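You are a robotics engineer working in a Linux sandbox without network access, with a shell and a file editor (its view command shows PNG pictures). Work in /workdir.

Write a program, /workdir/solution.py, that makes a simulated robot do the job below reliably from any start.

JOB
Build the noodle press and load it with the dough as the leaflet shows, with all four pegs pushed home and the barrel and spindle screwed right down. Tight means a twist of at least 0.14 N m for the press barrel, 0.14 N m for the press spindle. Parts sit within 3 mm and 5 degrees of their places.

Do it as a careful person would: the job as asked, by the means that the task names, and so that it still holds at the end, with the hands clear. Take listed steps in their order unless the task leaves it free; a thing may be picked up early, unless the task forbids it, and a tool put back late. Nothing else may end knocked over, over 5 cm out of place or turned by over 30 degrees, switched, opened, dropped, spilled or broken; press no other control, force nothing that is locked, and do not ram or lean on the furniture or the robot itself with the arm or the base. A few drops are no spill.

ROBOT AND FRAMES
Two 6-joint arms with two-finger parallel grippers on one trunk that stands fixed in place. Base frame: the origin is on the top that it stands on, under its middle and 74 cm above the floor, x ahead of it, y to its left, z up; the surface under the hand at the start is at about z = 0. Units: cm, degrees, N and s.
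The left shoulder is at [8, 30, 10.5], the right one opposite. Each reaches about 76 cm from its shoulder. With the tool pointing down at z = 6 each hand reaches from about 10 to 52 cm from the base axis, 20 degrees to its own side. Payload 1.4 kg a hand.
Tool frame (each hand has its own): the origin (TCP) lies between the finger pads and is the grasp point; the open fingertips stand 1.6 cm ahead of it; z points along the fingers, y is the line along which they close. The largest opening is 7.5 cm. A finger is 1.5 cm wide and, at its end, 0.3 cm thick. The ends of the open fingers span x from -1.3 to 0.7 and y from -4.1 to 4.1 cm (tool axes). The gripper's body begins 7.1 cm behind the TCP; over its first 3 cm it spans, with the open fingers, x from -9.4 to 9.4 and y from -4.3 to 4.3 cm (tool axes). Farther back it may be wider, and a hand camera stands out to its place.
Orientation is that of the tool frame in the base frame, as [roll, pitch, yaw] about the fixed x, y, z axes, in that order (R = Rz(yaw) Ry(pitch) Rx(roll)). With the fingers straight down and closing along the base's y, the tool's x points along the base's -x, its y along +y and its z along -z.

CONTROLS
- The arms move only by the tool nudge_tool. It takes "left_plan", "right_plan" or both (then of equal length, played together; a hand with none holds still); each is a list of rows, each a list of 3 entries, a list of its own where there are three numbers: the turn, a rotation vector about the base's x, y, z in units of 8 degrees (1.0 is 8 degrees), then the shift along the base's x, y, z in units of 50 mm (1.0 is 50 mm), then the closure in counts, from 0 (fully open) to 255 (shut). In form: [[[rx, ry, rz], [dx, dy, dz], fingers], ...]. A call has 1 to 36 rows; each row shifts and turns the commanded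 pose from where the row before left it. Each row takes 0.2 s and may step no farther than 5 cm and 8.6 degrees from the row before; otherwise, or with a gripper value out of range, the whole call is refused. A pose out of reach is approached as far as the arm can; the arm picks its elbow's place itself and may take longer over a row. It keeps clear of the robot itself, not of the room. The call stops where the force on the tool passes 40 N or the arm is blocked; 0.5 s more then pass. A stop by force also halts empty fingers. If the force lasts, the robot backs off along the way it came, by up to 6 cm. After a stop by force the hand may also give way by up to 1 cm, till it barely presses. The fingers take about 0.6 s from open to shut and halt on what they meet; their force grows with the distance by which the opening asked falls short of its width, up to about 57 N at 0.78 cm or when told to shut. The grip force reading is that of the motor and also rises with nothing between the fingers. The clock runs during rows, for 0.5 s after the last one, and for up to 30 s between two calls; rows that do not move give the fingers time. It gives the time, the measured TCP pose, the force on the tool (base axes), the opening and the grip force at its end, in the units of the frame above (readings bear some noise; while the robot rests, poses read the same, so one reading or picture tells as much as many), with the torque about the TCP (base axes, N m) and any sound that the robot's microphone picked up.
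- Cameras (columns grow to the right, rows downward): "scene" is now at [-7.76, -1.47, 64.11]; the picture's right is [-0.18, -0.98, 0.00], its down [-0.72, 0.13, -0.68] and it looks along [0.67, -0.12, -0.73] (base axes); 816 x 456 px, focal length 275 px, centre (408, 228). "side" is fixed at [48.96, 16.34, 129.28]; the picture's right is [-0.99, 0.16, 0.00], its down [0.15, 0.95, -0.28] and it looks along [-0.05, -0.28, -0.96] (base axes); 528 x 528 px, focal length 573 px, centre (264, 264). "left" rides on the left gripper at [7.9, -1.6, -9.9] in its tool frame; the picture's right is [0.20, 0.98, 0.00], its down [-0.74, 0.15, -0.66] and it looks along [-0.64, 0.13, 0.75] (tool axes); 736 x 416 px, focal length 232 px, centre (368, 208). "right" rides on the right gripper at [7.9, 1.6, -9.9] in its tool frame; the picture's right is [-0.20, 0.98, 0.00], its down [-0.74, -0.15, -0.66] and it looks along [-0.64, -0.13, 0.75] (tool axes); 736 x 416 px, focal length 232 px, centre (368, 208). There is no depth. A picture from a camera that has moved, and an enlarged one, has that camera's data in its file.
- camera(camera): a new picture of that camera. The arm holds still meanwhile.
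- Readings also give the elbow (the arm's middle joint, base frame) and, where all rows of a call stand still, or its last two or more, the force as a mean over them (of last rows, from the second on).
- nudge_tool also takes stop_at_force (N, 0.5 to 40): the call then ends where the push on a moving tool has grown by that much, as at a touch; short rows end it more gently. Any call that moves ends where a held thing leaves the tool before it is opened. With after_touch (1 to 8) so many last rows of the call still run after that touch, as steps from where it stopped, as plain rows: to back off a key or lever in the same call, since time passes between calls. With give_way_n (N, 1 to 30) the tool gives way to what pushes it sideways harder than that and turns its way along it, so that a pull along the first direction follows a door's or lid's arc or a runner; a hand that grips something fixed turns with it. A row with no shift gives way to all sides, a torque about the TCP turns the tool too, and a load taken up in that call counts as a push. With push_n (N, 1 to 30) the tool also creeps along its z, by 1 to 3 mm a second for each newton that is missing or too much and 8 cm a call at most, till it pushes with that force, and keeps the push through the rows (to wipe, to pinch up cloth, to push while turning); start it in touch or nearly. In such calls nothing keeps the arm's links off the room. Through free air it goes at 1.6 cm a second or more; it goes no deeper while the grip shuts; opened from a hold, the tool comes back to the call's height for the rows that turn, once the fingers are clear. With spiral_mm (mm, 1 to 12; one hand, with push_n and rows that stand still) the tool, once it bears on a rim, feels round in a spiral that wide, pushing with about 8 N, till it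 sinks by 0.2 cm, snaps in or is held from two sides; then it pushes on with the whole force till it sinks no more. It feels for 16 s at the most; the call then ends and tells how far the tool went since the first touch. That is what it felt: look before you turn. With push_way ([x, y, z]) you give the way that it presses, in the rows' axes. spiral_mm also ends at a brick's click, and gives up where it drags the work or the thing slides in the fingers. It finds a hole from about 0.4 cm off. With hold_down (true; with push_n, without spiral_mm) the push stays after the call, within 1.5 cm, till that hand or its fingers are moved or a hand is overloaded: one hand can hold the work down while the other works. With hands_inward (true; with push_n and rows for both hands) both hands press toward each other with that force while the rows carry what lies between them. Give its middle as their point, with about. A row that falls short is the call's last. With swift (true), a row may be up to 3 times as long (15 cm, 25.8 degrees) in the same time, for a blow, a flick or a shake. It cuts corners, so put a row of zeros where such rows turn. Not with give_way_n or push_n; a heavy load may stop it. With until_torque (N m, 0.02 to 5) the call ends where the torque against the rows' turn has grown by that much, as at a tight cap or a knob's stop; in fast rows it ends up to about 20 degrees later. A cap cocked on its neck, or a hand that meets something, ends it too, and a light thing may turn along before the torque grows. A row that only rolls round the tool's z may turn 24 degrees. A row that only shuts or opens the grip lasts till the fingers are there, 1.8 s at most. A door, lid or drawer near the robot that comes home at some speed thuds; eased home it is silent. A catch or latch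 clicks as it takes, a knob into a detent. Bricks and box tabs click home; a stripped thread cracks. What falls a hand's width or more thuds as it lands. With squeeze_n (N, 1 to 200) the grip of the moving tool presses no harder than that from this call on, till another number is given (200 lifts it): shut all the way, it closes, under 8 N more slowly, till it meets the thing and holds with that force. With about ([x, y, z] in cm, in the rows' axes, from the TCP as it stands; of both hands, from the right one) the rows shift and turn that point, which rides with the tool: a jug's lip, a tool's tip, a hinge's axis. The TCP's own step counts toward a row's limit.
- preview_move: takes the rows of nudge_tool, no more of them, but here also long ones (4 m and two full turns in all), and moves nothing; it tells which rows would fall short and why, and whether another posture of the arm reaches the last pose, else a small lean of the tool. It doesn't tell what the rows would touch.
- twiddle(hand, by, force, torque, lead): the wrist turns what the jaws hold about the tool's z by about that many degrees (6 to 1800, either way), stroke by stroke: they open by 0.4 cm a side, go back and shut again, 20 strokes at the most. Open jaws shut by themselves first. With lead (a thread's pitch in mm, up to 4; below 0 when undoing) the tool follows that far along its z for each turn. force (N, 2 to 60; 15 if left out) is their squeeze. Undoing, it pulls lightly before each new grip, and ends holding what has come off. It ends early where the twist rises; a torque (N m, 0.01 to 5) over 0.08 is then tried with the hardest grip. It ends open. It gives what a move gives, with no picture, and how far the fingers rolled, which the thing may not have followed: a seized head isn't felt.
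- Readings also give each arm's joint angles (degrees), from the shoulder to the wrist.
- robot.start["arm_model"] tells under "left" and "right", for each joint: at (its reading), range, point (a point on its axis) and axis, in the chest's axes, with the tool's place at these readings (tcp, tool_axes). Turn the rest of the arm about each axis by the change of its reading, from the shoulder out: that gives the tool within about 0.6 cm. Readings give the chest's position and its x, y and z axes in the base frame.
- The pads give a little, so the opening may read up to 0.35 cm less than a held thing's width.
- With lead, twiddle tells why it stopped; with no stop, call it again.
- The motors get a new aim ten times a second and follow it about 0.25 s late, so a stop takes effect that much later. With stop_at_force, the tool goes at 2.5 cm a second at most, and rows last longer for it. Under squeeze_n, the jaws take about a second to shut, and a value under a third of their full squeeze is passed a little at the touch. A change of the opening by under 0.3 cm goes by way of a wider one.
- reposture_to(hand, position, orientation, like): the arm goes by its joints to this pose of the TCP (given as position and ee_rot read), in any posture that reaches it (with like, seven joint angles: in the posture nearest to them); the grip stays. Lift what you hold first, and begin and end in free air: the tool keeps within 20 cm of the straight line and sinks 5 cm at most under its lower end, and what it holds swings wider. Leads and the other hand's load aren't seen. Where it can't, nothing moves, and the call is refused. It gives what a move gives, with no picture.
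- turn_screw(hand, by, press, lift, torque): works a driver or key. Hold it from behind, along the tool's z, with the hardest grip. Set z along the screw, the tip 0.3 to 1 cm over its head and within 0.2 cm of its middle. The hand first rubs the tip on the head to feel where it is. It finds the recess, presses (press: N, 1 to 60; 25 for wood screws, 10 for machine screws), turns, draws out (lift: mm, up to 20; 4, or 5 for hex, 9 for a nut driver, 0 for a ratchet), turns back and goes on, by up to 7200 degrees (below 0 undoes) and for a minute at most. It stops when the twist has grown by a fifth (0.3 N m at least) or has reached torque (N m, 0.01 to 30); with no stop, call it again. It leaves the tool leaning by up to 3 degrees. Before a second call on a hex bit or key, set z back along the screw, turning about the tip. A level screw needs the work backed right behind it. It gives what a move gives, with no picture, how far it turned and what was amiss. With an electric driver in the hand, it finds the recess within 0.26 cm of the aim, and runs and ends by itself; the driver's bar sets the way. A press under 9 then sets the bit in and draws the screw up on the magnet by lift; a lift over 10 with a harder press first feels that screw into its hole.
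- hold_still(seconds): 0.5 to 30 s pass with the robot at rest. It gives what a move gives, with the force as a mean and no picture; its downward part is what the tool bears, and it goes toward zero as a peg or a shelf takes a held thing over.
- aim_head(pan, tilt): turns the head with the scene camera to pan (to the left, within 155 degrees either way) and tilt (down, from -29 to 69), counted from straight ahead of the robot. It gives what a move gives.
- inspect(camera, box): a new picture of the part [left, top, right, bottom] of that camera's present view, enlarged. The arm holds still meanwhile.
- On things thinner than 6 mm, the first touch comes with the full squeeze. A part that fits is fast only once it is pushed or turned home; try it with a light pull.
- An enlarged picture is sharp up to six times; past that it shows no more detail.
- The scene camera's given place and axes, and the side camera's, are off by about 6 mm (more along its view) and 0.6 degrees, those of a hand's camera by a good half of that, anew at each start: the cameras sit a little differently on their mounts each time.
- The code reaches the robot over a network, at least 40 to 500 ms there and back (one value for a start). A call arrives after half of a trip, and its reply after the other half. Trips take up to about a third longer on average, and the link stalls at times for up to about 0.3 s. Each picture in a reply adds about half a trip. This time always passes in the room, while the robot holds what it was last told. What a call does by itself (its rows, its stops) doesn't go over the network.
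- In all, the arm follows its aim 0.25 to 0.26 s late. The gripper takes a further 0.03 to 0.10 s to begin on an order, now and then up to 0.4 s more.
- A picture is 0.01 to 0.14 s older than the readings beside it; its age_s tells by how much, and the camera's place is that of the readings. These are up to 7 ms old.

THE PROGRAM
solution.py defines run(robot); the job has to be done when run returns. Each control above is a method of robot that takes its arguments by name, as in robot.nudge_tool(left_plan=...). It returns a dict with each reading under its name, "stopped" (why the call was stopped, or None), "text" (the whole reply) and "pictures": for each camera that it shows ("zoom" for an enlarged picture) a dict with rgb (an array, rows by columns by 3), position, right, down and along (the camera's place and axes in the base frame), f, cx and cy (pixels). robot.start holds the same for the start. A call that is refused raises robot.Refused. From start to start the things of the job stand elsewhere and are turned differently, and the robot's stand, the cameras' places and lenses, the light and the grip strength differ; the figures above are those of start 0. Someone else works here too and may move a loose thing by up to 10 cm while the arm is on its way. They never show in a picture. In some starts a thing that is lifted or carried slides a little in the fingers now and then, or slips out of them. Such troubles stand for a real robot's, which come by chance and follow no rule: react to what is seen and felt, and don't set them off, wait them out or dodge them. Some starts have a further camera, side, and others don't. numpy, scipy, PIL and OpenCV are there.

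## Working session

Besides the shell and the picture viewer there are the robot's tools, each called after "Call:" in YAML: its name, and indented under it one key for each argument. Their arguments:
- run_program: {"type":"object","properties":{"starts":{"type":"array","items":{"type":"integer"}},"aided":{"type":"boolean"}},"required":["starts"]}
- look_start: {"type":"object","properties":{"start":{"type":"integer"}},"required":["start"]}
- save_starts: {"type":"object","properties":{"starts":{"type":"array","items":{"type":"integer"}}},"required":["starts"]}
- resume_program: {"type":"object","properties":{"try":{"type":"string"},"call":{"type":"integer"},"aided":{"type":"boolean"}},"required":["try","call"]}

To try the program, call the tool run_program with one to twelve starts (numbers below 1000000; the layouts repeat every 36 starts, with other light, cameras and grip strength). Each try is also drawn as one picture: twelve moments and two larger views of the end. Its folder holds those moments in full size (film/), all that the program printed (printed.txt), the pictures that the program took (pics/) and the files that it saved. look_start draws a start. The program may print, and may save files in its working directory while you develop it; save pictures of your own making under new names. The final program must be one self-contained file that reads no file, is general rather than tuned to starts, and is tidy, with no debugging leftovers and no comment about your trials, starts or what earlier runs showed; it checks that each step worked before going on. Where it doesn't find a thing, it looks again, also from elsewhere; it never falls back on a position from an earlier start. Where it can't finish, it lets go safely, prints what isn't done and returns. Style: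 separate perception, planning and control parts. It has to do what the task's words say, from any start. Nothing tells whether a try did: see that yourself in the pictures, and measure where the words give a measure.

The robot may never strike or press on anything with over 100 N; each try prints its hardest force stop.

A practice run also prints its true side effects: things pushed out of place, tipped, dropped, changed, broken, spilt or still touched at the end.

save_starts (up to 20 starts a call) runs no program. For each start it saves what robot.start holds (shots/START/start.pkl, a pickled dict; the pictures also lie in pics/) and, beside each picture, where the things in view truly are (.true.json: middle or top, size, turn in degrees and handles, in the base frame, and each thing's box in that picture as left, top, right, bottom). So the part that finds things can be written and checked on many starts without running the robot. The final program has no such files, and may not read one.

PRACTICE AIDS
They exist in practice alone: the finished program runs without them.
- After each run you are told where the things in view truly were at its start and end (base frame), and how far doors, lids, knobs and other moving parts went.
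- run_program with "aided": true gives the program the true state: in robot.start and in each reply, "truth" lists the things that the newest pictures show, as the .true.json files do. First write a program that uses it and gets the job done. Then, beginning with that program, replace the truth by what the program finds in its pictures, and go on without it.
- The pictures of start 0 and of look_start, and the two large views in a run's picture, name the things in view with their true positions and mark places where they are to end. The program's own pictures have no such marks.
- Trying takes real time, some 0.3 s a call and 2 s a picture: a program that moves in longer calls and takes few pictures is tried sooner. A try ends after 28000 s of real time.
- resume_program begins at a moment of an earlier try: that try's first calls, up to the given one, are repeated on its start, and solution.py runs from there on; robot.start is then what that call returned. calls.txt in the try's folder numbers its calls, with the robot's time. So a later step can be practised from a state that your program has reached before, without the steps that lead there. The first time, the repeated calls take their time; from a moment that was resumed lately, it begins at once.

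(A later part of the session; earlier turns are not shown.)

Call:
run_program:
  starts: [10,12,15,16,19,21,22,23,24,25]

```text
start 10: the program ran to its end; ended at 660 s after 394 calls; force stops 0; side effects: none; picture: runs/040_start10/film.png
truly, at the start (base frame, cm): press base middle [58.8, 24.8, 1.6], turned -83.0 degrees; press post middle [47.6, 57.2, 13.3], turned -90.0 degrees; press post middle [47.7, 48.2, 13.3], turned -90.0 degrees; steel bowl middle [37.7, 5.6, 2.2], turned -27.0 degrees; press bed middle [38.2, 52.6, 1.8], turned -90.0 degrees; noodle die middle [11.7, -15.9, 0.8], turned 113.0 degrees; rice dough middle [38.3, -24.0, 1.9], turned 67.0 degrees; press plunger middle [43.1, 26.8, 2.4], turned -156.0 degrees; press beam middle [29.2, 52.5, 1.5], turned -90.0 degrees; press peg middle [28.7, -17.8, 1.4], turned -90.0 degrees; press peg middle [26.4, -29.2, 1.4], turned -3.0 degrees; press peg middle [12.3, -7.4, 0.9], turned -160.0 degrees; press peg middle [23.3, -21.2, 1.4], turned 67.0 degrees; press barrel middle [35.7, -17.5, 3.6], turned -90.0 degrees; press spindle middle [37.6, -35.5, 3.9], turned -125.0 degrees; fittings tray middle [37.2, -17.5, 1.6], turned -90.0 degrees
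truly, at the end (base frame, cm): press base middle [33.1, 15.8, 1.6], turned -68.0 degrees; press post middle [36.1, 8.4, 13.4], turned -68.0 degrees; press post middle [30.1, 23.3, 13.4], turned -68.0 degrees; steel bowl middle [33.0, 15.9, 5.0], turned -65.0 degrees; press bed middle [33.0, 15.8, 10.1], turned -68.0 degrees; noodle die middle [7.0, -18.5, 0.8], turned 97.0 degrees; rice dough middle [38.4, -18.2, 1.9], turned 94.0 degrees; press plunger middle [12.9, 56.2, 2.4], turned -120.0 degrees; press beam middle [29.2, 52.5, 1.5], turned -90.0 degrees; press peg middle [36.0, 8.4, 11.5], turned 113.0 degrees; press peg middle [43.2, -17.8, 1.4], turned 20.0 degrees; press peg middle [30.0, 23.3, 11.5], turned -68.0 degrees; press peg middle [24.1, -26.5, 1.2], turned 80.0 degrees; press barrel middle [32.2, -15.2, 3.6], turned -45.0 degrees; press spindle middle [37.6, -35.5, 3.9], turned -125.0 degrees; frame tray middle [36.7, 52.6, 1.4], turned -90.0 degrees
t
    raise Stuck(str(trouble))
<run_path>.Stuck: no arm can take the die and bring it to its place

start 12: the program ran to its end; ended at 1439 s after 710 calls; force stops 0; side effects: none; picture: runs/040_start12/film.png
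truly, at the start (base frame, cm): press base middle [44.9, 0.8, 1.6], turned -121.0 degrees; press post middle [50.9, 34.4, 13.3], turned -94.0 degrees; press post middle [50.3, 25.4, 13.3], turned -94.0 degrees; steel bowl middle [45.5, -27.8, 2.7], turned -94.0 degrees; press bed middle [41.1, 30.5, 1.8], turned -94.0 degrees; noodle die middle [34.9, -32.2, 1.3], turned -62.0 degrees; rice dough middle [38.8, -59.5, 1.4], turned -24.0 degrees; press plunger middle [24.2, -7.0, 2.4], turned 73.0 degrees; press beam middle [32.1, 31.1, 1.5], turned -94.0 degrees; press peg middle [27.9, -37.6, 1.4], turned 98.0 degrees; press peg middle [27.4, -45.5, 1.4], turned 32.0 degrees; press peg middle [22.2, -35.8, 1.4], turned -88.0 degrees; press peg middle [9.5, -45.7, 0.9], turned -166.0 degrees; press barrel middle [35.4, -42.0, 3.6], turned -47.0 degrees; press spindle middle [46.4, -46.1, 4.4], turned 164.0 degrees; fittings tray middle [35.6, -35.0, 1.6], turned -88.0 degrees
truly, at the end (base frame, cm): press base middle [33.7, -0.8, 1.6], turned -82.0 degrees; press post middle [34.9, -8.7, 13.4], turned -82.0 degrees; press post middle [32.6, 7.1, 13.4], turned -82.0 degrees; steel bowl middle [33.7, -0.9, 5.0], turned -14.0 degrees; press bed middle [33.7, -0.8, 10.1], turned -82.0 degrees; noodle die middle [33.7, -0.8, 11.6], turned 12.0 degrees; rice dough middle [33.5, -0.8, 13.7], turned 36.0 degrees; press plunger middle [33.6, -0.8, 17.5], turned 153.0 degrees; press beam middle [33.7, -0.8, 22.4], turned 98.0 degrees; press peg middle [32.5, 7.2, 11.5], turned -82.0 degrees; press peg middle [35.0, -8.8, 24.3], turned 98.0 degrees; press peg middle [34.8, -8.8, 11.5], turned 98.0 degrees; press peg middle [32.6, 7.2, 24.3], turned -83.0 degrees; press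 barrel middle [33.7, -0.8, 13.7], turned 35.0 degrees; press spindle middle [33.7, -0.8, 24.2], turned -83.0 degrees; fittings tray middle [35.6, -35.0, 1.6], turned -88.0 degrees
DONE

start 15: the program ran to its end; ended at 1651 s after 861 calls; force stops 0; side effects: none; picture: runs/040_start15/film.png
truly, at the start (base frame, cm): press base middle [20.6, 11.5, 1.6], turned 162.0 degrees; press post middle [47.1, 44.7, 13.3], turned -97.0 degrees; press post middle [46.0, 35.7, 13.3], turned -97.0 degrees; steel bowl middle [46.7, -22.0, 2.7], turned -90.0 degrees; press bed middle [64.3, 44.7, 1.3], turned -88.0 degrees; noodle die middle [18.2, -6.9, 0.8], turned -52.0 degrees; rice dough middle [42.6, -45.4, 1.4], turned 77.0 degrees; press plunger middle [14.0, -19.1, 2.4], turned 155.0 degrees; press beam middle [28.2, 42.5, 1.5], turned -97.0 degrees; press peg middle [28.7, -27.8, 1.4], turned -90.0 degrees; press peg middle [33.4, -50.6, 0.9], turned 5.0 degrees; press peg middle [23.7, -27.8, 1.4], turned -90.0 degrees; press peg middle [23.7, -33.7, 1.4], turned 90.0 degrees; press barrel middle [35.7, -27.5, 3.6], turned -90.0 degrees; press spindle middle [50.3, -41.7, 3.9], turned 83.0 degrees; fittings tray middle [37.2, -27.5, 1.6], turned -90.0 degrees
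truly, at the end (base frame, cm): press base middle [33.8, 1.1, 1.6], turned 100.0 degrees; press post middle [35.2, -6.8, 13.4], turned -80.0 degrees; press post middle [32.4, 8.9, 13.4], turned -81.0 degrees; steel bowl middle [33.8, 1.1, 5.0], turned -27.0 degrees; press bed middle [33.8, 1.0, 10.1], turned -80.0 degrees; noodle die middle [33.8, 1.0, 11.6], turned -165.0 degrees; rice dough middle [33.6, 1.1, 13.7], turned 158.0 degrees; press plunger middle [33.9, 1.1, 17.5], turned -109.0 degrees; press beam middle [33.8, 1.1, 22.4], turned 100.0 degrees; press peg middle [32.5, 9.0, 11.5], turned -80.0 degrees; press peg middle [35.2, -7.0, 11.5], turned 100.0 degrees; press peg middle [32.4, 9.1, 24.3], turned -81.0 degrees; press peg middle [35.2, -7.0, 24.3], turned 100.0 degrees; press barrel middle [33.8, 1.0, 13.7], turned -138.0 degrees; press spindle middle [33.8, 1.1, 24.2], turned 96.0 degrees; frame tray middle [35.6, 41.6, 1.4], turned -97.0 degrees
DONE

start 16: the program ran to its end; ended at 1364 s after 733 calls; force stops 0; side effects: none; picture: runs/040_start16/film.png
truly, at the start (base frame, cm): press base middle [48.0, 17.7, 1.6], turned 172.0 degrees; press post middle [48.8, 53.8, 13.3], turned -94.0 degrees; press post middle [48.1, 44.8, 13.3], turned -94.0 degrees; steel bowl middle [45.2, -12.2, 2.7], turned -99.0 degrees; press bed middle [31.2, 49.6, 1.8], turned -47.0 degrees; noodle die middle [32.6, -32.4, 0.8], turned -36.0 degrees; rice dough middle [34.6, -24.9, 1.9], turned -138.0 degrees; press plunger middle [23.3, 4.8, 2.4], turned -5.0 degrees; press beam middle [22.8, 20.1, 1.0], turned -87.0 degrees; press peg middle [25.0, -17.6, 1.4], turned 68.0 degrees; press peg middle [23.7, -32.5, 0.9],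 turned 173.0 degrees; press peg middle [7.6, -8.7, 0.9], turned 38.0 degrees; press peg middle [14.0, -17.5, 0.9], turned 103.0 degrees; press barrel middle [35.7, -17.5, 3.6], turned -90.0 degrees; press spindle middle [49.9, -32.3, 3.9], turned 38.0 degrees; fittings tray middle [37.2, -17.5, 1.6], turned -90.0 degrees
truly, at the end (base frame, cm): press base middle [36.3, 9.2, 1.6], turned 101.0 degrees; press post middle [34.8, 17.0, 13.4], turned -79.0 degrees; press post middle [37.9, 1.3, 13.4], turned -79.0 degrees; steel bowl middle [36.3, 9.1, 5.0], turned -56.0 degrees; press bed middle [36.3, 9.2, 10.1], turned -79.0 degrees; noodle die middle [36.4, 9.2, 11.6], turned 59.0 degrees; rice dough middle [36.3, 9.0, 13.7], turned 160.0 degrees; press plunger middle [36.3, 9.2, 17.5], turned 88.0 degrees; press beam middle [36.3, 9.2, 22.4], turned -79.0 degrees; press peg middle [34.8, 17.1, 11.5], turned -80.0 degrees; press peg middle [37.9, 1.3, 24.3], turned 101.0 degrees; press peg middle [37.9, 1.2, 11.5], turned 101.0 degrees; press peg middle [34.8, 17.1, 24.3], turned -79.0 degrees; press barrel middle [36.3, 9.2, 13.7], turned -56.0 degrees; press spindle middle [36.3, 9.2, 24.2], turned 101.0 degrees; frame tray middle [37.5, 50.1, 1.4], turned -94.0 degrees
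DONE

start 19: the program ran to its end; ended at 1808 s after 796 calls; force stops 0; side effects: none; picture: runs/040_start19/film.png
truly, at the start (base frame, cm): press base middle [47.9, 13.3, 1.6], turned -17.0 degrees; press post middle [46.3, 43.1, 13.3], turned -101.0 degrees; press post middle [44.7, 34.3, 13.3], turned -101.0 degrees; steel bowl middle [43.7, -5.0, 2.2], turned 173.0 degrees; press bed middle [19.7, -1.6, 1.3], turned -27.0 degrees; noodle die middle [32.0, -17.7, 1.3], turned 103.0 degrees; rice dough middle [35.7, -36.0, 1.9], turned -90.0 degrees; press plunger middle [40.0, -47.5, 2.4], turned 88.0 degrees; press beam middle [27.3, 42.1, 1.5], turned -101.0 degrees; press peg middle [28.7, -27.8, 1.4], turned -90.0 degrees; press peg middle [29.7, -38.4, 1.4], turned -156.0 degrees; press peg middle [4.8, -16.4, 0.9], turned 57.0 degrees; press peg middle [32.8, -44.8, 0.9], turned -105.0 degrees; press barrel middle [33.8, -26.8, 3.6], turned 162.0 degrees; press spindle middle [42.7, -37.9, 4.4], turned -156.0 degrees; fittings tray middle [37.2, -27.5, 1.6], turned -90.0 degrees
truly, at the end (base frame, cm): press base middle [30.9, 1.1, 1.6], turned 79.0 degrees; press post middle [32.4, 8.9, 13.4], turned -101.0 degrees; press post middle [29.4, -6.8, 13.4], turned -101.0 degrees; steel bowl middle [31.0, 1.0, 5.0], turned -120.0 degrees; press bed middle [30.9, 1.1, 10.1], turned 79.0 degrees; noodle die middle [31.0, 1.1, 11.6], turned 28.0 degrees; rice dough middle [30.9, 1.0, 13.7], turned -141.0 degrees; press plunger middle [30.9, 1.1, 17.5], turned 82.0 degrees; press beam middle [30.9, 1.0, 22.4], turned 79.0 degrees; press peg middle [32.4, 9.0, 24.3], turned -101.0 degrees; press peg middle [32.5, 9.1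, 11.5], turned -101.0 degrees; press peg middle [29.3, -6.8, 24.3], turned 78.0 degrees; press peg middle [29.4, -6.8, 11.5], turned 79.0 degrees; press barrel middle [30.9, 1.1, 13.7], turned -146.0 degrees; press spindle middle [30.9, 1.0, 24.2], turned -101.0 degrees; frame tray middle [34.7, 40.7, 1.4], turned -101.0 degrees
DONE

start 21: the program ran to its end; ended at 1596 s after 872 calls; force stops 0; side effects: np plunger is still touched; picture: runs/040_start21/film.png
truly, at the start (base frame, cm): press base middle [23.1, 11.9, 1.6], turned 81.0 degrees; press post middle [46.3, 49.8, 13.3], turned -95.0 degrees; press post middle [45.5, 40.8, 13.3], turned -95.0 degrees; steel bowl middle [48.8, 18.8, 2.2], turned -138.0 degrees; press bed middle [36.5, 46.2, 1.8], turned -95.0 degrees; noodle die middle [27.0, -35.5, 0.8], turned 134.0 degrees; rice dough middle [37.4, -24.3, 1.9], turned 16.0 degrees; press plunger middle [34.8, 11.2, 2.4], turned 168.0 degrees; press beam middle [27.5, 47.0, 1.5], turned -95.0 degrees; press peg middle [28.4, -6.9, 1.4], turned 42.0 degrees; press peg middle [30.5, -25.2, 1.4], turned -87.0 degrees; press peg middle [23.9, -20.9, 1.4], turned 130.0 degrees; press peg middle [17.1, -15.1, 0.9], turned -90.0 degrees; press barrel middle [42.7, -16.7, 3.6], turned -165.0 degrees; press spindle middle [45.5, -31.4, 3.9], turned 3.0 degrees; frame tray middle [35.0, 46.3, 1.4], turned -95.0 degrees
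truly, at the end (base frame, cm): press base middle [33.9, 10.8, 1.6], turned 104.0 degrees; press post middle [35.9, 3.0, 13.4], turned -76.0 degrees; press post middle [32.1, 18.6, 13.4], turned -76.0 degrees; steel bowl middle [34.0, 10.9, 5.0], turned 147.0 degrees; press bed middle [34.1, 10.8, 10.1], turned -76.0 degrees; noodle die middle [34.1, 10.8, 11.6], turned 105.0 degrees; rice dough middle [34.1, 10.8, 14.3], turned -38.0 degrees; press plunger middle [34.0, 11.0, 20.4], turned 136.0 degrees; press beam middle [27.5, 47.1, 1.5], turned -95.0 degrees; press peg middle [36.0, 3.0, 11.5], turned 105.0 degrees; press peg middle [30.5, -25.2, 1.4], turned -87.0 degrees; press peg middle [23.9, -20.9, 1.4], turned 130.0 degrees; press peg middle [32.1, 18.6, 11.5], turned -77.0 degrees; press barrel middle [34.1, 10.8, 13.7], turned -132.0 degrees; press spindle middle [45.5, -31.4, 3.9], turned 3.0 degrees; fittings tray middle [37.2, -17.5, 1.6], turned -90.0 degrees
y", line 3178, in insist
    raise Stuck(str(trouble))
<run_path>.Stuck: the plunger does not go in

start 22: the program ran to its end; ended at 1305 s after 692 calls; force stops 0; side effects: none; picture: runs/040_start22/film.png
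truly, at the start (base frame, cm): press base middle [40.9, 12.6, 1.6], turned 123.0 degrees; press post middle [48.3, 53.6, 13.3], turned -97.0 degrees; press post middle [47.1, 44.7, 13.3], turned -97.0 degrees; steel bowl middle [40.6, -11.0, 2.7], turned -84.0 degrees; press bed middle [38.3, 50.4, 1.8], turned -97.0 degrees; noodle die middle [12.7, -8.6, 0.8], turned -55.0 degrees; rice dough middle [42.6, -37.4, 1.4], turned 10.0 degrees; press plunger middle [20.0, 14.6, 2.4], turned -47.0 degrees; press beam middle [29.2, 30.9, 1.0], turned -8.0 degrees; press peg middle [28.7, -17.8, 1.4], turned -90.0 degrees; press peg middle [28.7, -23.7, 1.4], turned 90.0 degrees; press peg middle [23.5, -19.6, 1.4], turned 133.0 degrees; press peg middle [24.5, -28.6, 1.4], turned 175.0 degrees; press barrel middle [34.6, -20.9, 3.6], turned 22.0 degrees; press spindle middle [47.1, -27.9, 4.4], turned 144.0 degrees; fittings tray middle [37.2, -17.5, 1.6], turned -90.0 degrees
truly, at the end (base frame, cm): press base middle [33.4, 10.2, 1.6], turned 104.0 degrees; press post middle [35.3, 2.4, 13.4], turned -76.0 degrees; press post middle [31.5, 17.9, 13.4], turned -76.0 degrees; steel bowl middle [33.4, 10.2, 5.0], turned -42.0 degrees; press bed middle [33.4, 10.1, 10.1], turned -77.0 degrees; noodle die middle [33.4, 10.2, 11.6], turned 55.0 degrees; rice dough middle [33.3, 10.3, 13.7], turned 90.0 degrees; press plunger middle [33.4, 10.1, 17.5], turned -120.0 degrees; press beam middle [33.4, 10.2, 22.4], turned -76.0 degrees; press peg middle [31.6, 18.0, 11.5], turned -76.0 degrees; press peg middle [35.3, 2.3, 11.5], turned 104.0 degrees; press peg middle [31.5, 18.0, 24.3], turned -76.0 degrees; press peg middle [35.4, 2.3, 24.3], turned 105.0 degrees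; press barrel middle [33.4, 10.1, 13.7], turned -58.0 degrees; press spindle middle [33.4, 10.2, 24.2], turned -77.0 degrees; frame tray middle [36.8, 50.6, 1.4], turned -97.0 degrees
DONE

start 23: the program ran to its end; ended at 1278 s after 672 calls; force stops 0; side effects: none; picture: runs/040_start23/film.png
truly, at the start (base frame, cm): press base middle [18.7, 11.9, 1.6], turned 10.0 degrees; press post middle [49.3, 51.0, 13.3], turned -81.0 degrees; press post middle [50.7, 42.2, 13.3], turned -81.0 degrees; steel bowl middle [45.9, -0.7, 2.3], turned -147.0 degrees; press bed middle [40.6, 45.1, 1.8], turned -81.0 degrees; noodle die middle [14.8, 0.4, 0.8], turned -97.0 degrees; rice dough middle [39.3, -27.9, 1.9], turned -89.0 degrees; press plunger middle [35.2, -33.7, 2.4], turned -110.0 degrees; press beam middle [31.7, 43.7, 1.5], turned -81.0 degrees; press peg middle [28.6, -15.2, 1.4], turned -106.0 degrees; press peg middle [23.4, -37.2, 0.9], turned -75.0 degrees; press peg middle [24.0, -23.1, 1.4], turned -39.0 degrees; press peg middle [10.7, -12.6, 0.9], turned 108.0 degrees; press barrel middle [36.2, -18.4, 3.6], turned 8.0 degrees; press spindle middle [48.2, -25.0, 4.4], turned -90.0 degrees; frame tray middle [39.1, 44.9, 1.4], turned -81.0 degrees
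truly, at the end (base frame, cm): press base middle [33.3, 10.7, 1.6], turned -75.0 degrees; press post middle [31.2, 18.5, 13.4], turned -76.0 degrees; press post middle [35.4, 3.0, 13.4], turned -75.0 degrees; steel bowl middle [33.3, 10.8, 5.0], turned 148.0 degrees; press bed middle [33.3, 10.8, 10.1], turned -75.0 degrees; noodle die middle [33.4, 10.7, 11.6], turned 37.0 degrees; rice dough middle [33.4, 10.9, 13.7], turned -155.0 degrees; press plunger middle [33.3, 10.7, 17.5], turned -133.0 degrees; press beam middle [33.3, 10.7, 22.4], turned 105.0 degrees; press peg middle [31.3, 18.5, 11.5], turned -75.0 degrees; press peg middle [35.3, 2.9, 11.5], turned 105.0 degrees; press peg middle [35.4, 3.0, 24.3], turned 105.0 degrees; press peg middle [31.2, 18.5, 24.3], turned -75.0 degrees; press barrel middle [33.3, 10.8, 13.7], turned 59.0 degrees; press spindle middle [48.2, -25.0, 4.4], turned -91.0 degrees; frame tray middle [39.1, 44.9, 1.4], turned -81.0 degrees
  raise Stuck(str(trouble))
<run_path>.Stuck: no arm can take the spindle and bring it to its place

start 24: the program ran to its end; ended at 2699 s after 1306 calls; force stops 0; side effects: none; picture: runs/040_start24/film.png
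truly, at the start (base frame, cm): press base middle [32.9, -3.7, 1.6], turned 168.0 degrees; press post middle [50.4, 31.1, 13.3], turned -112.0 degrees; press post middle [47.1, 22.7, 13.3], turned -112.0 degrees; steel bowl middle [46.7, -32.0, 2.7], turned -90.0 degrees; press bed middle [39.9, 30.4, 1.8], turned -112.0 degrees; noodle die middle [23.8, -47.9, 1.3], turned -159.0 degrees; rice dough middle [41.6, -48.5, 1.9], turned -56.0 degrees; press plunger middle [56.3, -5.3, 2.4], turned 169.0 degrees; press beam middle [31.6, 33.7, 1.5], turned -112.0 degrees; press peg middle [28.7, -37.8, 1.4], turned -90.0 degrees; press peg middle [26.5, -58.9, 0.9], turned -168.0 degrees; press peg middle [23.7, -37.8, 1.4], turned -90.0 degrees; press peg middle [9.3, -44.1, 0.9], turned 150.0 degrees; press barrel middle [34.2, -42.6, 3.6], turned 177.0 degrees; press spindle middle [48.2, -45.0, 4.4], turned -90.0 degrees; frame tray middle [38.6, 31.0, 1.4], turned -112.0 degrees
truly, at the end (base frame, cm): press base middle [34.7, -2.2, 1.6], turned 87.0 degrees; press post middle [34.3, -10.2, 13.4], turned -93.0 degrees; press post middle [35.2, 5.8, 13.4], turned -93.0 degrees; steel bowl middle [34.7, -2.2, 5.0], turned -4.0 degrees; press bed middle [34.7, -2.2, 10.1], turned -93.0 degrees; noodle die middle [34.7, -2.3, 11.6], turned -157.0 degrees; rice dough middle [34.6, -2.3, 13.7], turned -30.0 degrees; press plunger middle [34.7, -2.3, 17.5], turned 139.0 degrees; press beam middle [34.7, -2.2, 22.4], turned 87.0 degrees; press peg middle [35.2, 5.8, 24.3], turned -93.0 degrees; press peg middle [35.2, 5.8, 11.5], turned -93.0 degrees; press peg middle [34.3, -10.4, 11.5], turned 87.0 degrees; press peg middle [34.3, -10.3, 24.3], turned 87.0 degrees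; press barrel middle [34.7, -2.2, 13.7], turned -98.0 degrees; press spindle middle [48.2, -45.0, 4.4], turned -90.0 degrees; fittings tray middle [37.2, -37.4, 1.6], turned -90.0 degrees
, line 3178, in insist
    raise Stuck(str(trouble))
<run_path>.Stuck: the arm fell short of a pose

start 25: the program ran to its end; ended at 1536 s after 842 calls; force stops 0; side effects: none; picture: runs/040_start25/film.png
truly, at the start (base frame, cm): press base middle [20.9, 0.0, 1.6], turned 169.0 degrees; press post middle [45.8, 31.3, 13.3], turned -99.0 degrees; press post middle [44.4, 22.4, 13.3], turned -99.0 degrees; steel bowl middle [46.7, -34.4, 2.7], turned -90.0 degrees; press bed middle [60.4, 3.2, 1.3], turned 151.0 degrees; noodle die middle [41.6, 5.8, 0.8], turned 142.0 degrees; rice dough middle [45.1, -59.1, 1.4], turned 105.0 degrees; press plunger middle [48.1, -14.8, 2.4], turned 127.0 degrees; press beam middle [29.2, 25.1, 1.5], turned 27.0 degrees; press peg middle [31.9, -47.5, 1.4], turned 66.0 degrees; press peg middle [37.4, -54.9, 0.9], turned 51.0 degrees; press peg middle [23.7, -37.8, 1.4], turned -90.0 degrees; press peg middle [31.2, -57.5, 0.9], turned 138.0 degrees; press barrel middle [38.9, -43.9, 3.6], turned 154.0 degrees; press spindle middle [50.1, -51.6, 3.9], turned 31.0 degrees; frame tray middle [34.2, 28.6, 1.4], turned -99.0 degrees
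truly, at the end (base frame, cm): press base middle [30.1, -0.3, 1.6], turned 87.0 degrees; press post middle [30.5, 7.7, 13.4], turned -93.0 degrees; press post middle [29.7, -8.2, 13.4], turned -93.0 degrees; steel bowl middle [30.0, -0.3, 5.0], turned 1.0 degrees; press bed middle [30.1, -0.3, 10.1], turned -93.0 degrees; noodle die middle [30.0, -0.3, 11.6], turned -142.0 degrees; rice dough middle [30.3, -0.1, 13.7], turned 148.0 degrees; press plunger middle [30.0, -0.3, 17.5], turned 93.0 degrees; press beam middle [30.1, -0.2, 22.4], turned 87.0 degrees; press peg middle [29.6, -8.3, 24.3], turned 87.0 degrees; press peg middle [30.5, 7.8, 11.5], turned -94.0 degrees; press peg middle [29.7, -8.3, 11.5], turned 87.0 degrees; press peg middle [30.6, 7.8, 24.3], turned -94.0 degrees; press barrel middle [30.1, -0.3, 13.7], turned 140.0 degrees; press spindle middle [30.1, -0.2, 24.2], turned 81.0 degrees; fittings tray middle [37.2, -37.5, 1.6], turned -90.0 degrees
DONE
```

```bash
cd /workdir; for s in 10 21 23 24; do echo == $s; grep "MISHAP\|STOPPED\|PLAN\|FOUND \[(" runs/040_start$s/log.txt | cut -c1-170 | tail -14; done; for s in 12 15 16 19 22 25; do echo == $s; grep "MISHAP\|STOPPED" runs/040_start$s/log.txt | cut -c1-170; done
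```

```text
== 10
#195 t372  PLAN right peg (26.29 -29.46 0.50 y-2.9 t0.0) cost 6.1 grip 1 w1.6 tool tilt 0 head -3 put (23.50 -35.00 0.00 y40.0 t0.0) cpu 2.2
#212 t411  PLAN right peg (23.50 -35.00 0.00 y40.0 t0.0) cost 3.7 grip 5 w1.6 tool tilt 47 head 40 put None cpu 0.1
#228 t436 MISHAP Mishap the first lower peg and its place are not both in sight line_up < insert < fit_part < do_step < insist
#231 t442 MISHAP Mishap the peg cannot be set down there put_down < clear_hands < take_stock < insist
#242 t462   FOUND [('peg', '(43.30 -17.92 0.51 y20.1 t0.0)')] cpu 0.3
#253 t466  PLAN right peg (27.68 -20.97 0.50 y-51.8 t0.0) cost 5.6 grip 5 w1.6 tool tilt 47 head -52 put None cpu 0.1
#290 t542  PLAN left peg (12.18 -7.62 -0.01 y-160.5 t0.0) cost 4.6 grip 5 w1.6 tool tilt 47 head -160 put None cpu 0.1
#332 t631 MISHAP Stuck no arm can take the die and bring it to its place move_to_seat < take_for < fit_part < do_step < insist
#344 t639 MISHAP Stuck no arm can take the die and bring it to its place move_to_seat < take_for < fit_part < do_step < insist
#354 t639 MISHAP Stuck no arm can take the die and bring it to its place move_to_seat < take_for < fit_part < do_step < insist
#364 t639 MISHAP Stuck no arm can take the die and bring it to its place move_to_seat < take_for < fit_part < do_step < insist
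#374 t639 MISHAP Stuck no arm can take the die and bring it to its place move_to_seat < take_for < fit_part < do_step < insist
#384 t639 MISHAP Stuck no arm can take the die and bring it to its place move_to_seat < take_for < fit_part < do_step < insist
#394 t639 MISHAP Stuck no arm can take the die and bring it to its place move_to_seat < take_for < fit_part < do_step < insist
== 21
#424 t775  PLAN left plunger (9.50 -7.00 0.00 y-135.0 t0.0) cost 0.4 grip 2 w2.0 tool tilt 32 head -135 put None cpu 0.1
#466 t869 MISHAP Mishap the plunger does not go in insert < fit_part < do_step < insist
#485 t888  PLAN left plunger (51.50 17.50 0.00 y-60.0 t0.0) cost 0.7 grip 3 w2.0 tool tilt 45 head -60 put None cpu 0.0
#532 t988 MISHAP Mishap the plunger does not go in insert < fit_part < do_step < insist
#551 t1008  PLAN left plunger (51.50 17.50 0.00 y-60.0 t0.0) cost 0.8 grip 2 w2.0 tool tilt 32 head -60 put None cpu 0.0
#597 t1107 MISHAP Mishap the plunger does not go in insert < fit_part < do_step < insist
#616 t1124  PLAN left plunger (51.50 17.50 0.00 y-45.0 t0.0) cost 1.0 grip 2 w2.0 tool tilt 32 head -60 put None cpu 0.1
#662 t1224 MISHAP Mishap the plunger does not go in insert < fit_part < do_step < insist
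#681 t1242  PLAN left plunger (51.50 17.50 0.00 y-60.0 t0.0) cost 1.0 grip 4 w2.0 tool tilt 55 head -60 put None cpu 0.0
#730 t1344 MISHAP Mishap the plunger does not go in insert < fit_part < do_step < insist
#750 t1365  PLAN left plunger (51.50 17.50 0.00 y-60.0 t0.0) cost 1.4 grip 2 w2.0 tool tilt 32 head -60 put None cpu 0.0
#803 t1475 MISHAP Mishap the plunger does not go in insert < fit_part < do_step < insist
#822 t1493  PLAN left plunger (51.50 17.50 0.00 y-60.0 t0.0) cost 1.4 grip 1 w2.0 tool tilt 20 head -15 put None cpu 0.1
#872 t1596 MISHAP Mishap the plunger does not go in insert < fit_part < do_step < insist
== 23
#448 t920  PLAN right dough (39.87 -28.01 0.42 y-29.8 t0.1) cost 1.8 grip 3 w3.6 tool tilt 45 head 75 put None cpu 0.0
#474 t970  PLAN right plunger (35.68 -33.83 -0.02 y-37.0 t0.0) cost 0.6 grip 3 w2.0 tool tilt 45 head 53 put None cpu 0.0
#494 t1003  PLAN left beam (31.87 43.71 0.49 y99.2 t0.1) cost 2.1 grip 5 w4.2 tool tilt 46 head 99 put None cpu 0.0
#517 t1046  PLAN left peg (11.11 -12.71 -0.01 y108.0 t0.0) cost 2.5 grip 14 w1.6 tool tilt 40 head -162 put None cpu 0.1
#556 t1121  PLAN right peg (24.47 -23.20 0.49 y-38.3 t0.0) cost 3.8 grip 31 w0.9 tool tilt 0 head -38 put (37.50 -35.00 0.00 y20.0 t0.0) cpu 1.0
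#570 t1147  PLAN right peg (37.50 -35.00 0.00 y20.0 t0.0) cost 0.7 grip 12 w1.6 tool tilt 47 head -70 put None cpu 0.0
#603 t1202 MISHAP Stuck the spindle is not found move_to_seat < take_for < fit_part < do_step < insist
#635 t1259   FOUND [('spindle', '(54.52 -33.47 1.70 y-167.8 t87.1)')] cpu 3.2
#635 t1259 MISHAP Stuck no arm can take the spindle and bring it to its place move_to_seat < take_for < fit_part < do_step < insist
#644 t1268 MISHAP Stuck no arm can take the spindle and bring it to its place move_to_seat < take_for < fit_part < do_step < insist
#651 t1268 MISHAP Stuck no arm can take the spindle and bring it to its place move_to_seat < take_for < fit_part < do_step < insist
#658 t1268 MISHAP Stuck no arm can take the spindle and bring it to its place move_to_seat < take_for < fit_part < do_step < insist
#665 t1268 MISHAP Stuck no arm can take the spindle and bring it to its place move_to_seat < take_for < fit_part < do_step < insist
#672 t1268 MISHAP Stuck no arm can take the spindle and bring it to its place move_to_seat < take_for < fit_part < do_step < insist
== 24
#846 t1702 MISHAP Mishap the peg cannot be set down there put_down < make < take_for < fit_part < do_step < insist
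#867 t1727   FOUND [('peg', '(26.01 30.79 2.88 y-145.6 t90.3)')] cpu 5.0
#867 t1727  PLAN right peg (26.01 30.79 2.88 y-145.6 t90.3) cost 2.2 grip 36 w0.9 tool tilt 46 head 75 put (33.96 -31.73 1.14 y-99.7 t16.3) cpu 0.7
#891 t1783   FOUND [('peg', '(33.94 -31.62 0.51 y-100.3 t0.0)')] cpu 0.7
#891 t1783  PLAN right peg (33.94 -31.62 0.51 y-100.3 t0.0) cost 3.5 grip 7 w1.6 tool tilt 0 head 80 put (27.00 -31.50 0.50 y-160.0 t0.0) cpu 1.4
#910 t1818  PLAN left peg (27.00 -31.50 0.50 y-160.0 t0.0) cost 1.0 grip 15 w1.6 tool tilt 47 head -70 put None cpu 0.0
#950 t1889  PLAN right spindle (56.90 -52.72 0.60 y-126.3 t69.3) cost 3.7 grip 20 w5.7 tool tilt 46 head -36 put (44.50 -56.00 0.00 y160.0 t0.0) cpu 1.0
#954 t1897 MISHAP Mishap the spindle is not where it was approach < pick < make < take_for < fit_part < do_step < insist
#1008 t2018 MISHAP Mishap the arm fell short of a pose send < follow < go < travel < search < take_stock < insist
#1075 t2175 MISHAP Stuck the spindle is not found move_to_seat < take_for < fit_part < do_step < insist
#1142 t2332 MISHAP Stuck the spindle is not found move_to_seat < take_for < fit_part < do_step < insist
#1197 t2459 MISHAP Mishap the arm fell short of a pose send < follow < go < travel < search < take_stock < insist
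#1251 t2578 MISHAP Mishap the arm fell short of a pose send < follow < go < travel < search < take_stock < insist
#1306 t2699 MISHAP Mishap the arm fell short of a pose send < follow < go < travel < search < take_stock < insist
== 12
#369 t778 STOPPED stopped in row 10 (right hand): the torque grew by the amount asked; the commanded pose is now the measured one
#374 t787 STOPPED stopped in row 3 (right hand): the torque grew by the amount asked; the commanded pose is now the measured one
#379 t796 STOPPED stopped in row 3 (right hand): the torque grew by the amount asked; the commanded pose is now the measured one
#386 t804 STOPPED stopped in row 3 (right hand): the torque grew by the amount asked; the commanded pose is now the measured one
#393 t813 STOPPED stopped in row 3 (right hand): the torque grew by the amount asked; the commanded pose is now the measured one
#564 t1139 MISHAP Mishap the spindle is not where it was approach < pick < make < take_for < fit_part < do_step < insist
#677 t1385 STOPPED stopped in row 23 (right hand): the torque grew by the amount asked; the commanded pose is now the measured one
#685 t1395 STOPPED stopped in row 3 (right hand): the torque grew by the amount asked; the commanded pose is now the measured one
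#693 t1405 STOPPED stopped in row 3 (right hand): the torque grew by the amount asked; the commanded pose is now the measured one
#701 t1422 STOPPED stopped in row 4 (right hand): the torque grew by the amount asked; the commanded pose is now the measured one
== 15
#178 t396 MISHAP Stuck the bed is not found move_to_seat < take_for < fit_part < do_step < insist
#337 t681 MISHAP Mishap the die does not sit right fit_part < do_step < insist
#372 t727 MISHAP Mishap the die does not sit right fit_part < do_step < insist
#403 t766 MISHAP Mishap the die does not sit right fit_part < do_step < insist
#538 t1022 STOPPED stopped in row 8 (right hand): the torque grew by the amount asked; the commanded pose is now the measured one
#543 t1031 STOPPED stopped in row 3 (right hand): the torque grew by the amount asked; the commanded pose is now the measured one
#550 t1040 STOPPED stopped in row 3 (right hand): the torque grew by the amount asked; the commanded pose is now the measured one
#557 t1048 STOPPED stopped in row 3 (right hand): the torque grew by the amount asked; the commanded pose is now the measured one
#564 t1057 STOPPED stopped in row 3 (right hand): the torque grew by the amount asked; the commanded pose is now the measured one
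#838 t1618 STOPPED stopped in row 26 (right hand): the torque grew by the amount asked; the commanded pose is now the measured one
#845 t1627 STOPPED stopped in row 3 (right hand): the torque grew by the amount asked; the commanded pose is now the measured one
#852 t1636 STOPPED stopped in row 3 (right hand): the torque grew by the amount asked; the commanded pose is now the measured one
== 16
#355 t681 STOPPED stopped in row 10 (left hand): the torque grew by the amount asked; the commanded pose is now the measured one
#360 t690 STOPPED stopped in row 3 (left hand): the torque grew by the amount asked; the commanded pose is now the measured one
#365 t698 STOPPED stopped in row 3 (left hand): the torque grew by the amount asked; the commanded pose is now the measured one
#372 t706 STOPPED stopped in row 3 (left hand): the torque grew by the amount asked; the commanded pose is now the measured one
#377 t714 STOPPED stopped in row 3 (left hand): the torque grew by the amount asked; the commanded pose is now the measured one
#384 t722 STOPPED stopped in row 3 (left hand): the torque grew by the amount asked; the commanded pose is now the measured one
#391 t730 STOPPED stopped in row 3 (left hand): the torque grew by the amount asked; the commanded pose is now the measured one
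#398 t738 STOPPED stopped in row 3 (left hand): the torque grew by the amount asked; the commanded pose is now the measured one
#403 t746 STOPPED stopped in row 3 (left hand): the torque grew by the amount asked; the commanded pose is now the measured one
#410 t754 STOPPED stopped in row 3 (left hand): the torque grew by the amount asked; the commanded pose is now the measured one
#417 t762 STOPPED stopped in row 3 (left hand): the torque grew by the amount asked; the commanded pose is now the measured one
#502 t906 MISHAP Mishap the peg is not where it was approach < pick < make < take_for < fit_part < do_step < insist
#717 t1337 STOPPED stopped in row 27 (left hand): the torque grew by the amount asked; the commanded pose is now the measured one
#724 t1349 STOPPED stopped in row 3 (left hand): the torque grew by the amount asked; the commanded pose is now the measured one
== 19
#186 t435 STOPPED stopped in row 14 (left hand): the held thing left the tool; the commanded pose is now the measured one
#187 t438 MISHAP Mishap stopped in row 14 (left hand): the held thing left the tool; the commanded pose is now the measured one send < follow < go < travel < insert < fit
#339 t760 MISHAP Mishap the arm fell short of a pose send < follow < trace < slide < release < let_go < fit_part < do_step < insist
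#433 t982 STOPPED stopped in row 8 (left hand): the torque grew by the amount asked; the commanded pose is now the measured one
#438 t993 STOPPED stopped in row 3 (left hand): the torque grew by the amount asked; the commanded pose is now the measured one
#443 t1002 STOPPED stopped in row 3 (left hand): the torque grew by the amount asked; the commanded pose is now the measured one
#450 t1013 STOPPED stopped in row 3 (left hand): the torque grew by the amount asked; the commanded pose is now the measured one
#457 t1023 STOPPED stopped in row 3 (left hand): the torque grew by the amount asked; the commanded pose is now the measured one
#780 t1778 STOPPED stopped in row 7 (left hand): the torque grew by the amount asked; the commanded pose is now the measured one
#787 t1789 STOPPED stopped in row 3 (left hand): the torque grew by the amount asked; the commanded pose is now the measured one
== 22
#357 t687 STOPPED stopped in row 13 (left hand): the torque grew by the amount asked; the commanded pose is now the measured one
#364 t697 STOPPED stopped in row 3 (left hand): the torque grew by the amount asked; the commanded pose is now the measured one
#369 t704 STOPPED stopped in row 3 (left hand): the torque grew by the amount asked; the commanded pose is now the measured one
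#376 t713 STOPPED stopped in row 3 (left hand): the torque grew by the amount asked; the commanded pose is now the measured one
#402 t756 STOPPED stopped in row 7 (right hand): the held thing left the tool; the commanded pose is now the measured one
#403 t758 MISHAP Mishap stopped in row 7 (right hand): the held thing left the tool; the commanded pose is now the measured one send < follow < trace < slide < push_in < 
#445 t831 STOPPED stopped in row 10 (left hand): the held thing left the tool; the commanded pose is now the measured one
#446 t834 MISHAP Mishap stopped in row 10 (left hand): the held thing left the tool; the commanded pose is now the measured one send < follow < go < travel < put_down < m
#673 t1271 STOPPED stopped in row 27 (left hand): the torque grew by the amount asked; the commanded pose is now the measured one
#683 t1290 STOPPED stopped in row 3 (left hand): the torque grew by the amount asked; the commanded pose is now the measured one
== 25
#95 t180 MISHAP Mishap the first post cannot be fitted as it is held insert < fit_part < do_step < insist
#359 t660 MISHAP Mishap the die does not sit right fit_part < do_step < insist
#412 t738 MISHAP Mishap the arm fell short of a pose send < follow < trace < slide < release < let_go < fit_part < do_step < insist
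#507 t915 STOPPED stopped in row 14 (left hand): the torque grew by the amount asked; the commanded pose is now the measured one
#512 t924 STOPPED stopped in row 3 (left hand): the torque grew by the amount asked; the commanded pose is now the measured one
#517 t932 STOPPED stopped in row 3 (left hand): the torque grew by the amount asked; the commanded pose is now the measured one
#524 t940 STOPPED stopped in row 3 (left hand): the torque grew by the amount asked; the commanded pose is now the measured one
#531 t948 STOPPED stopped in row 4 (left hand): the torque grew by the amount asked; the commanded pose is now the measured one
#817 t1497 STOPPED stopped in row 27 (left hand): the torque grew by the amount asked; the commanded pose is now the measured one
#825 t1508 STOPPED stopped in row 3 (left hand): the torque grew by the amount asked; the commanded pose is now the measured one
#833 t1520 STOPPED stopped in row 3 (left hand): the torque grew by the amount asked; the commanded pose is now the measured one
```

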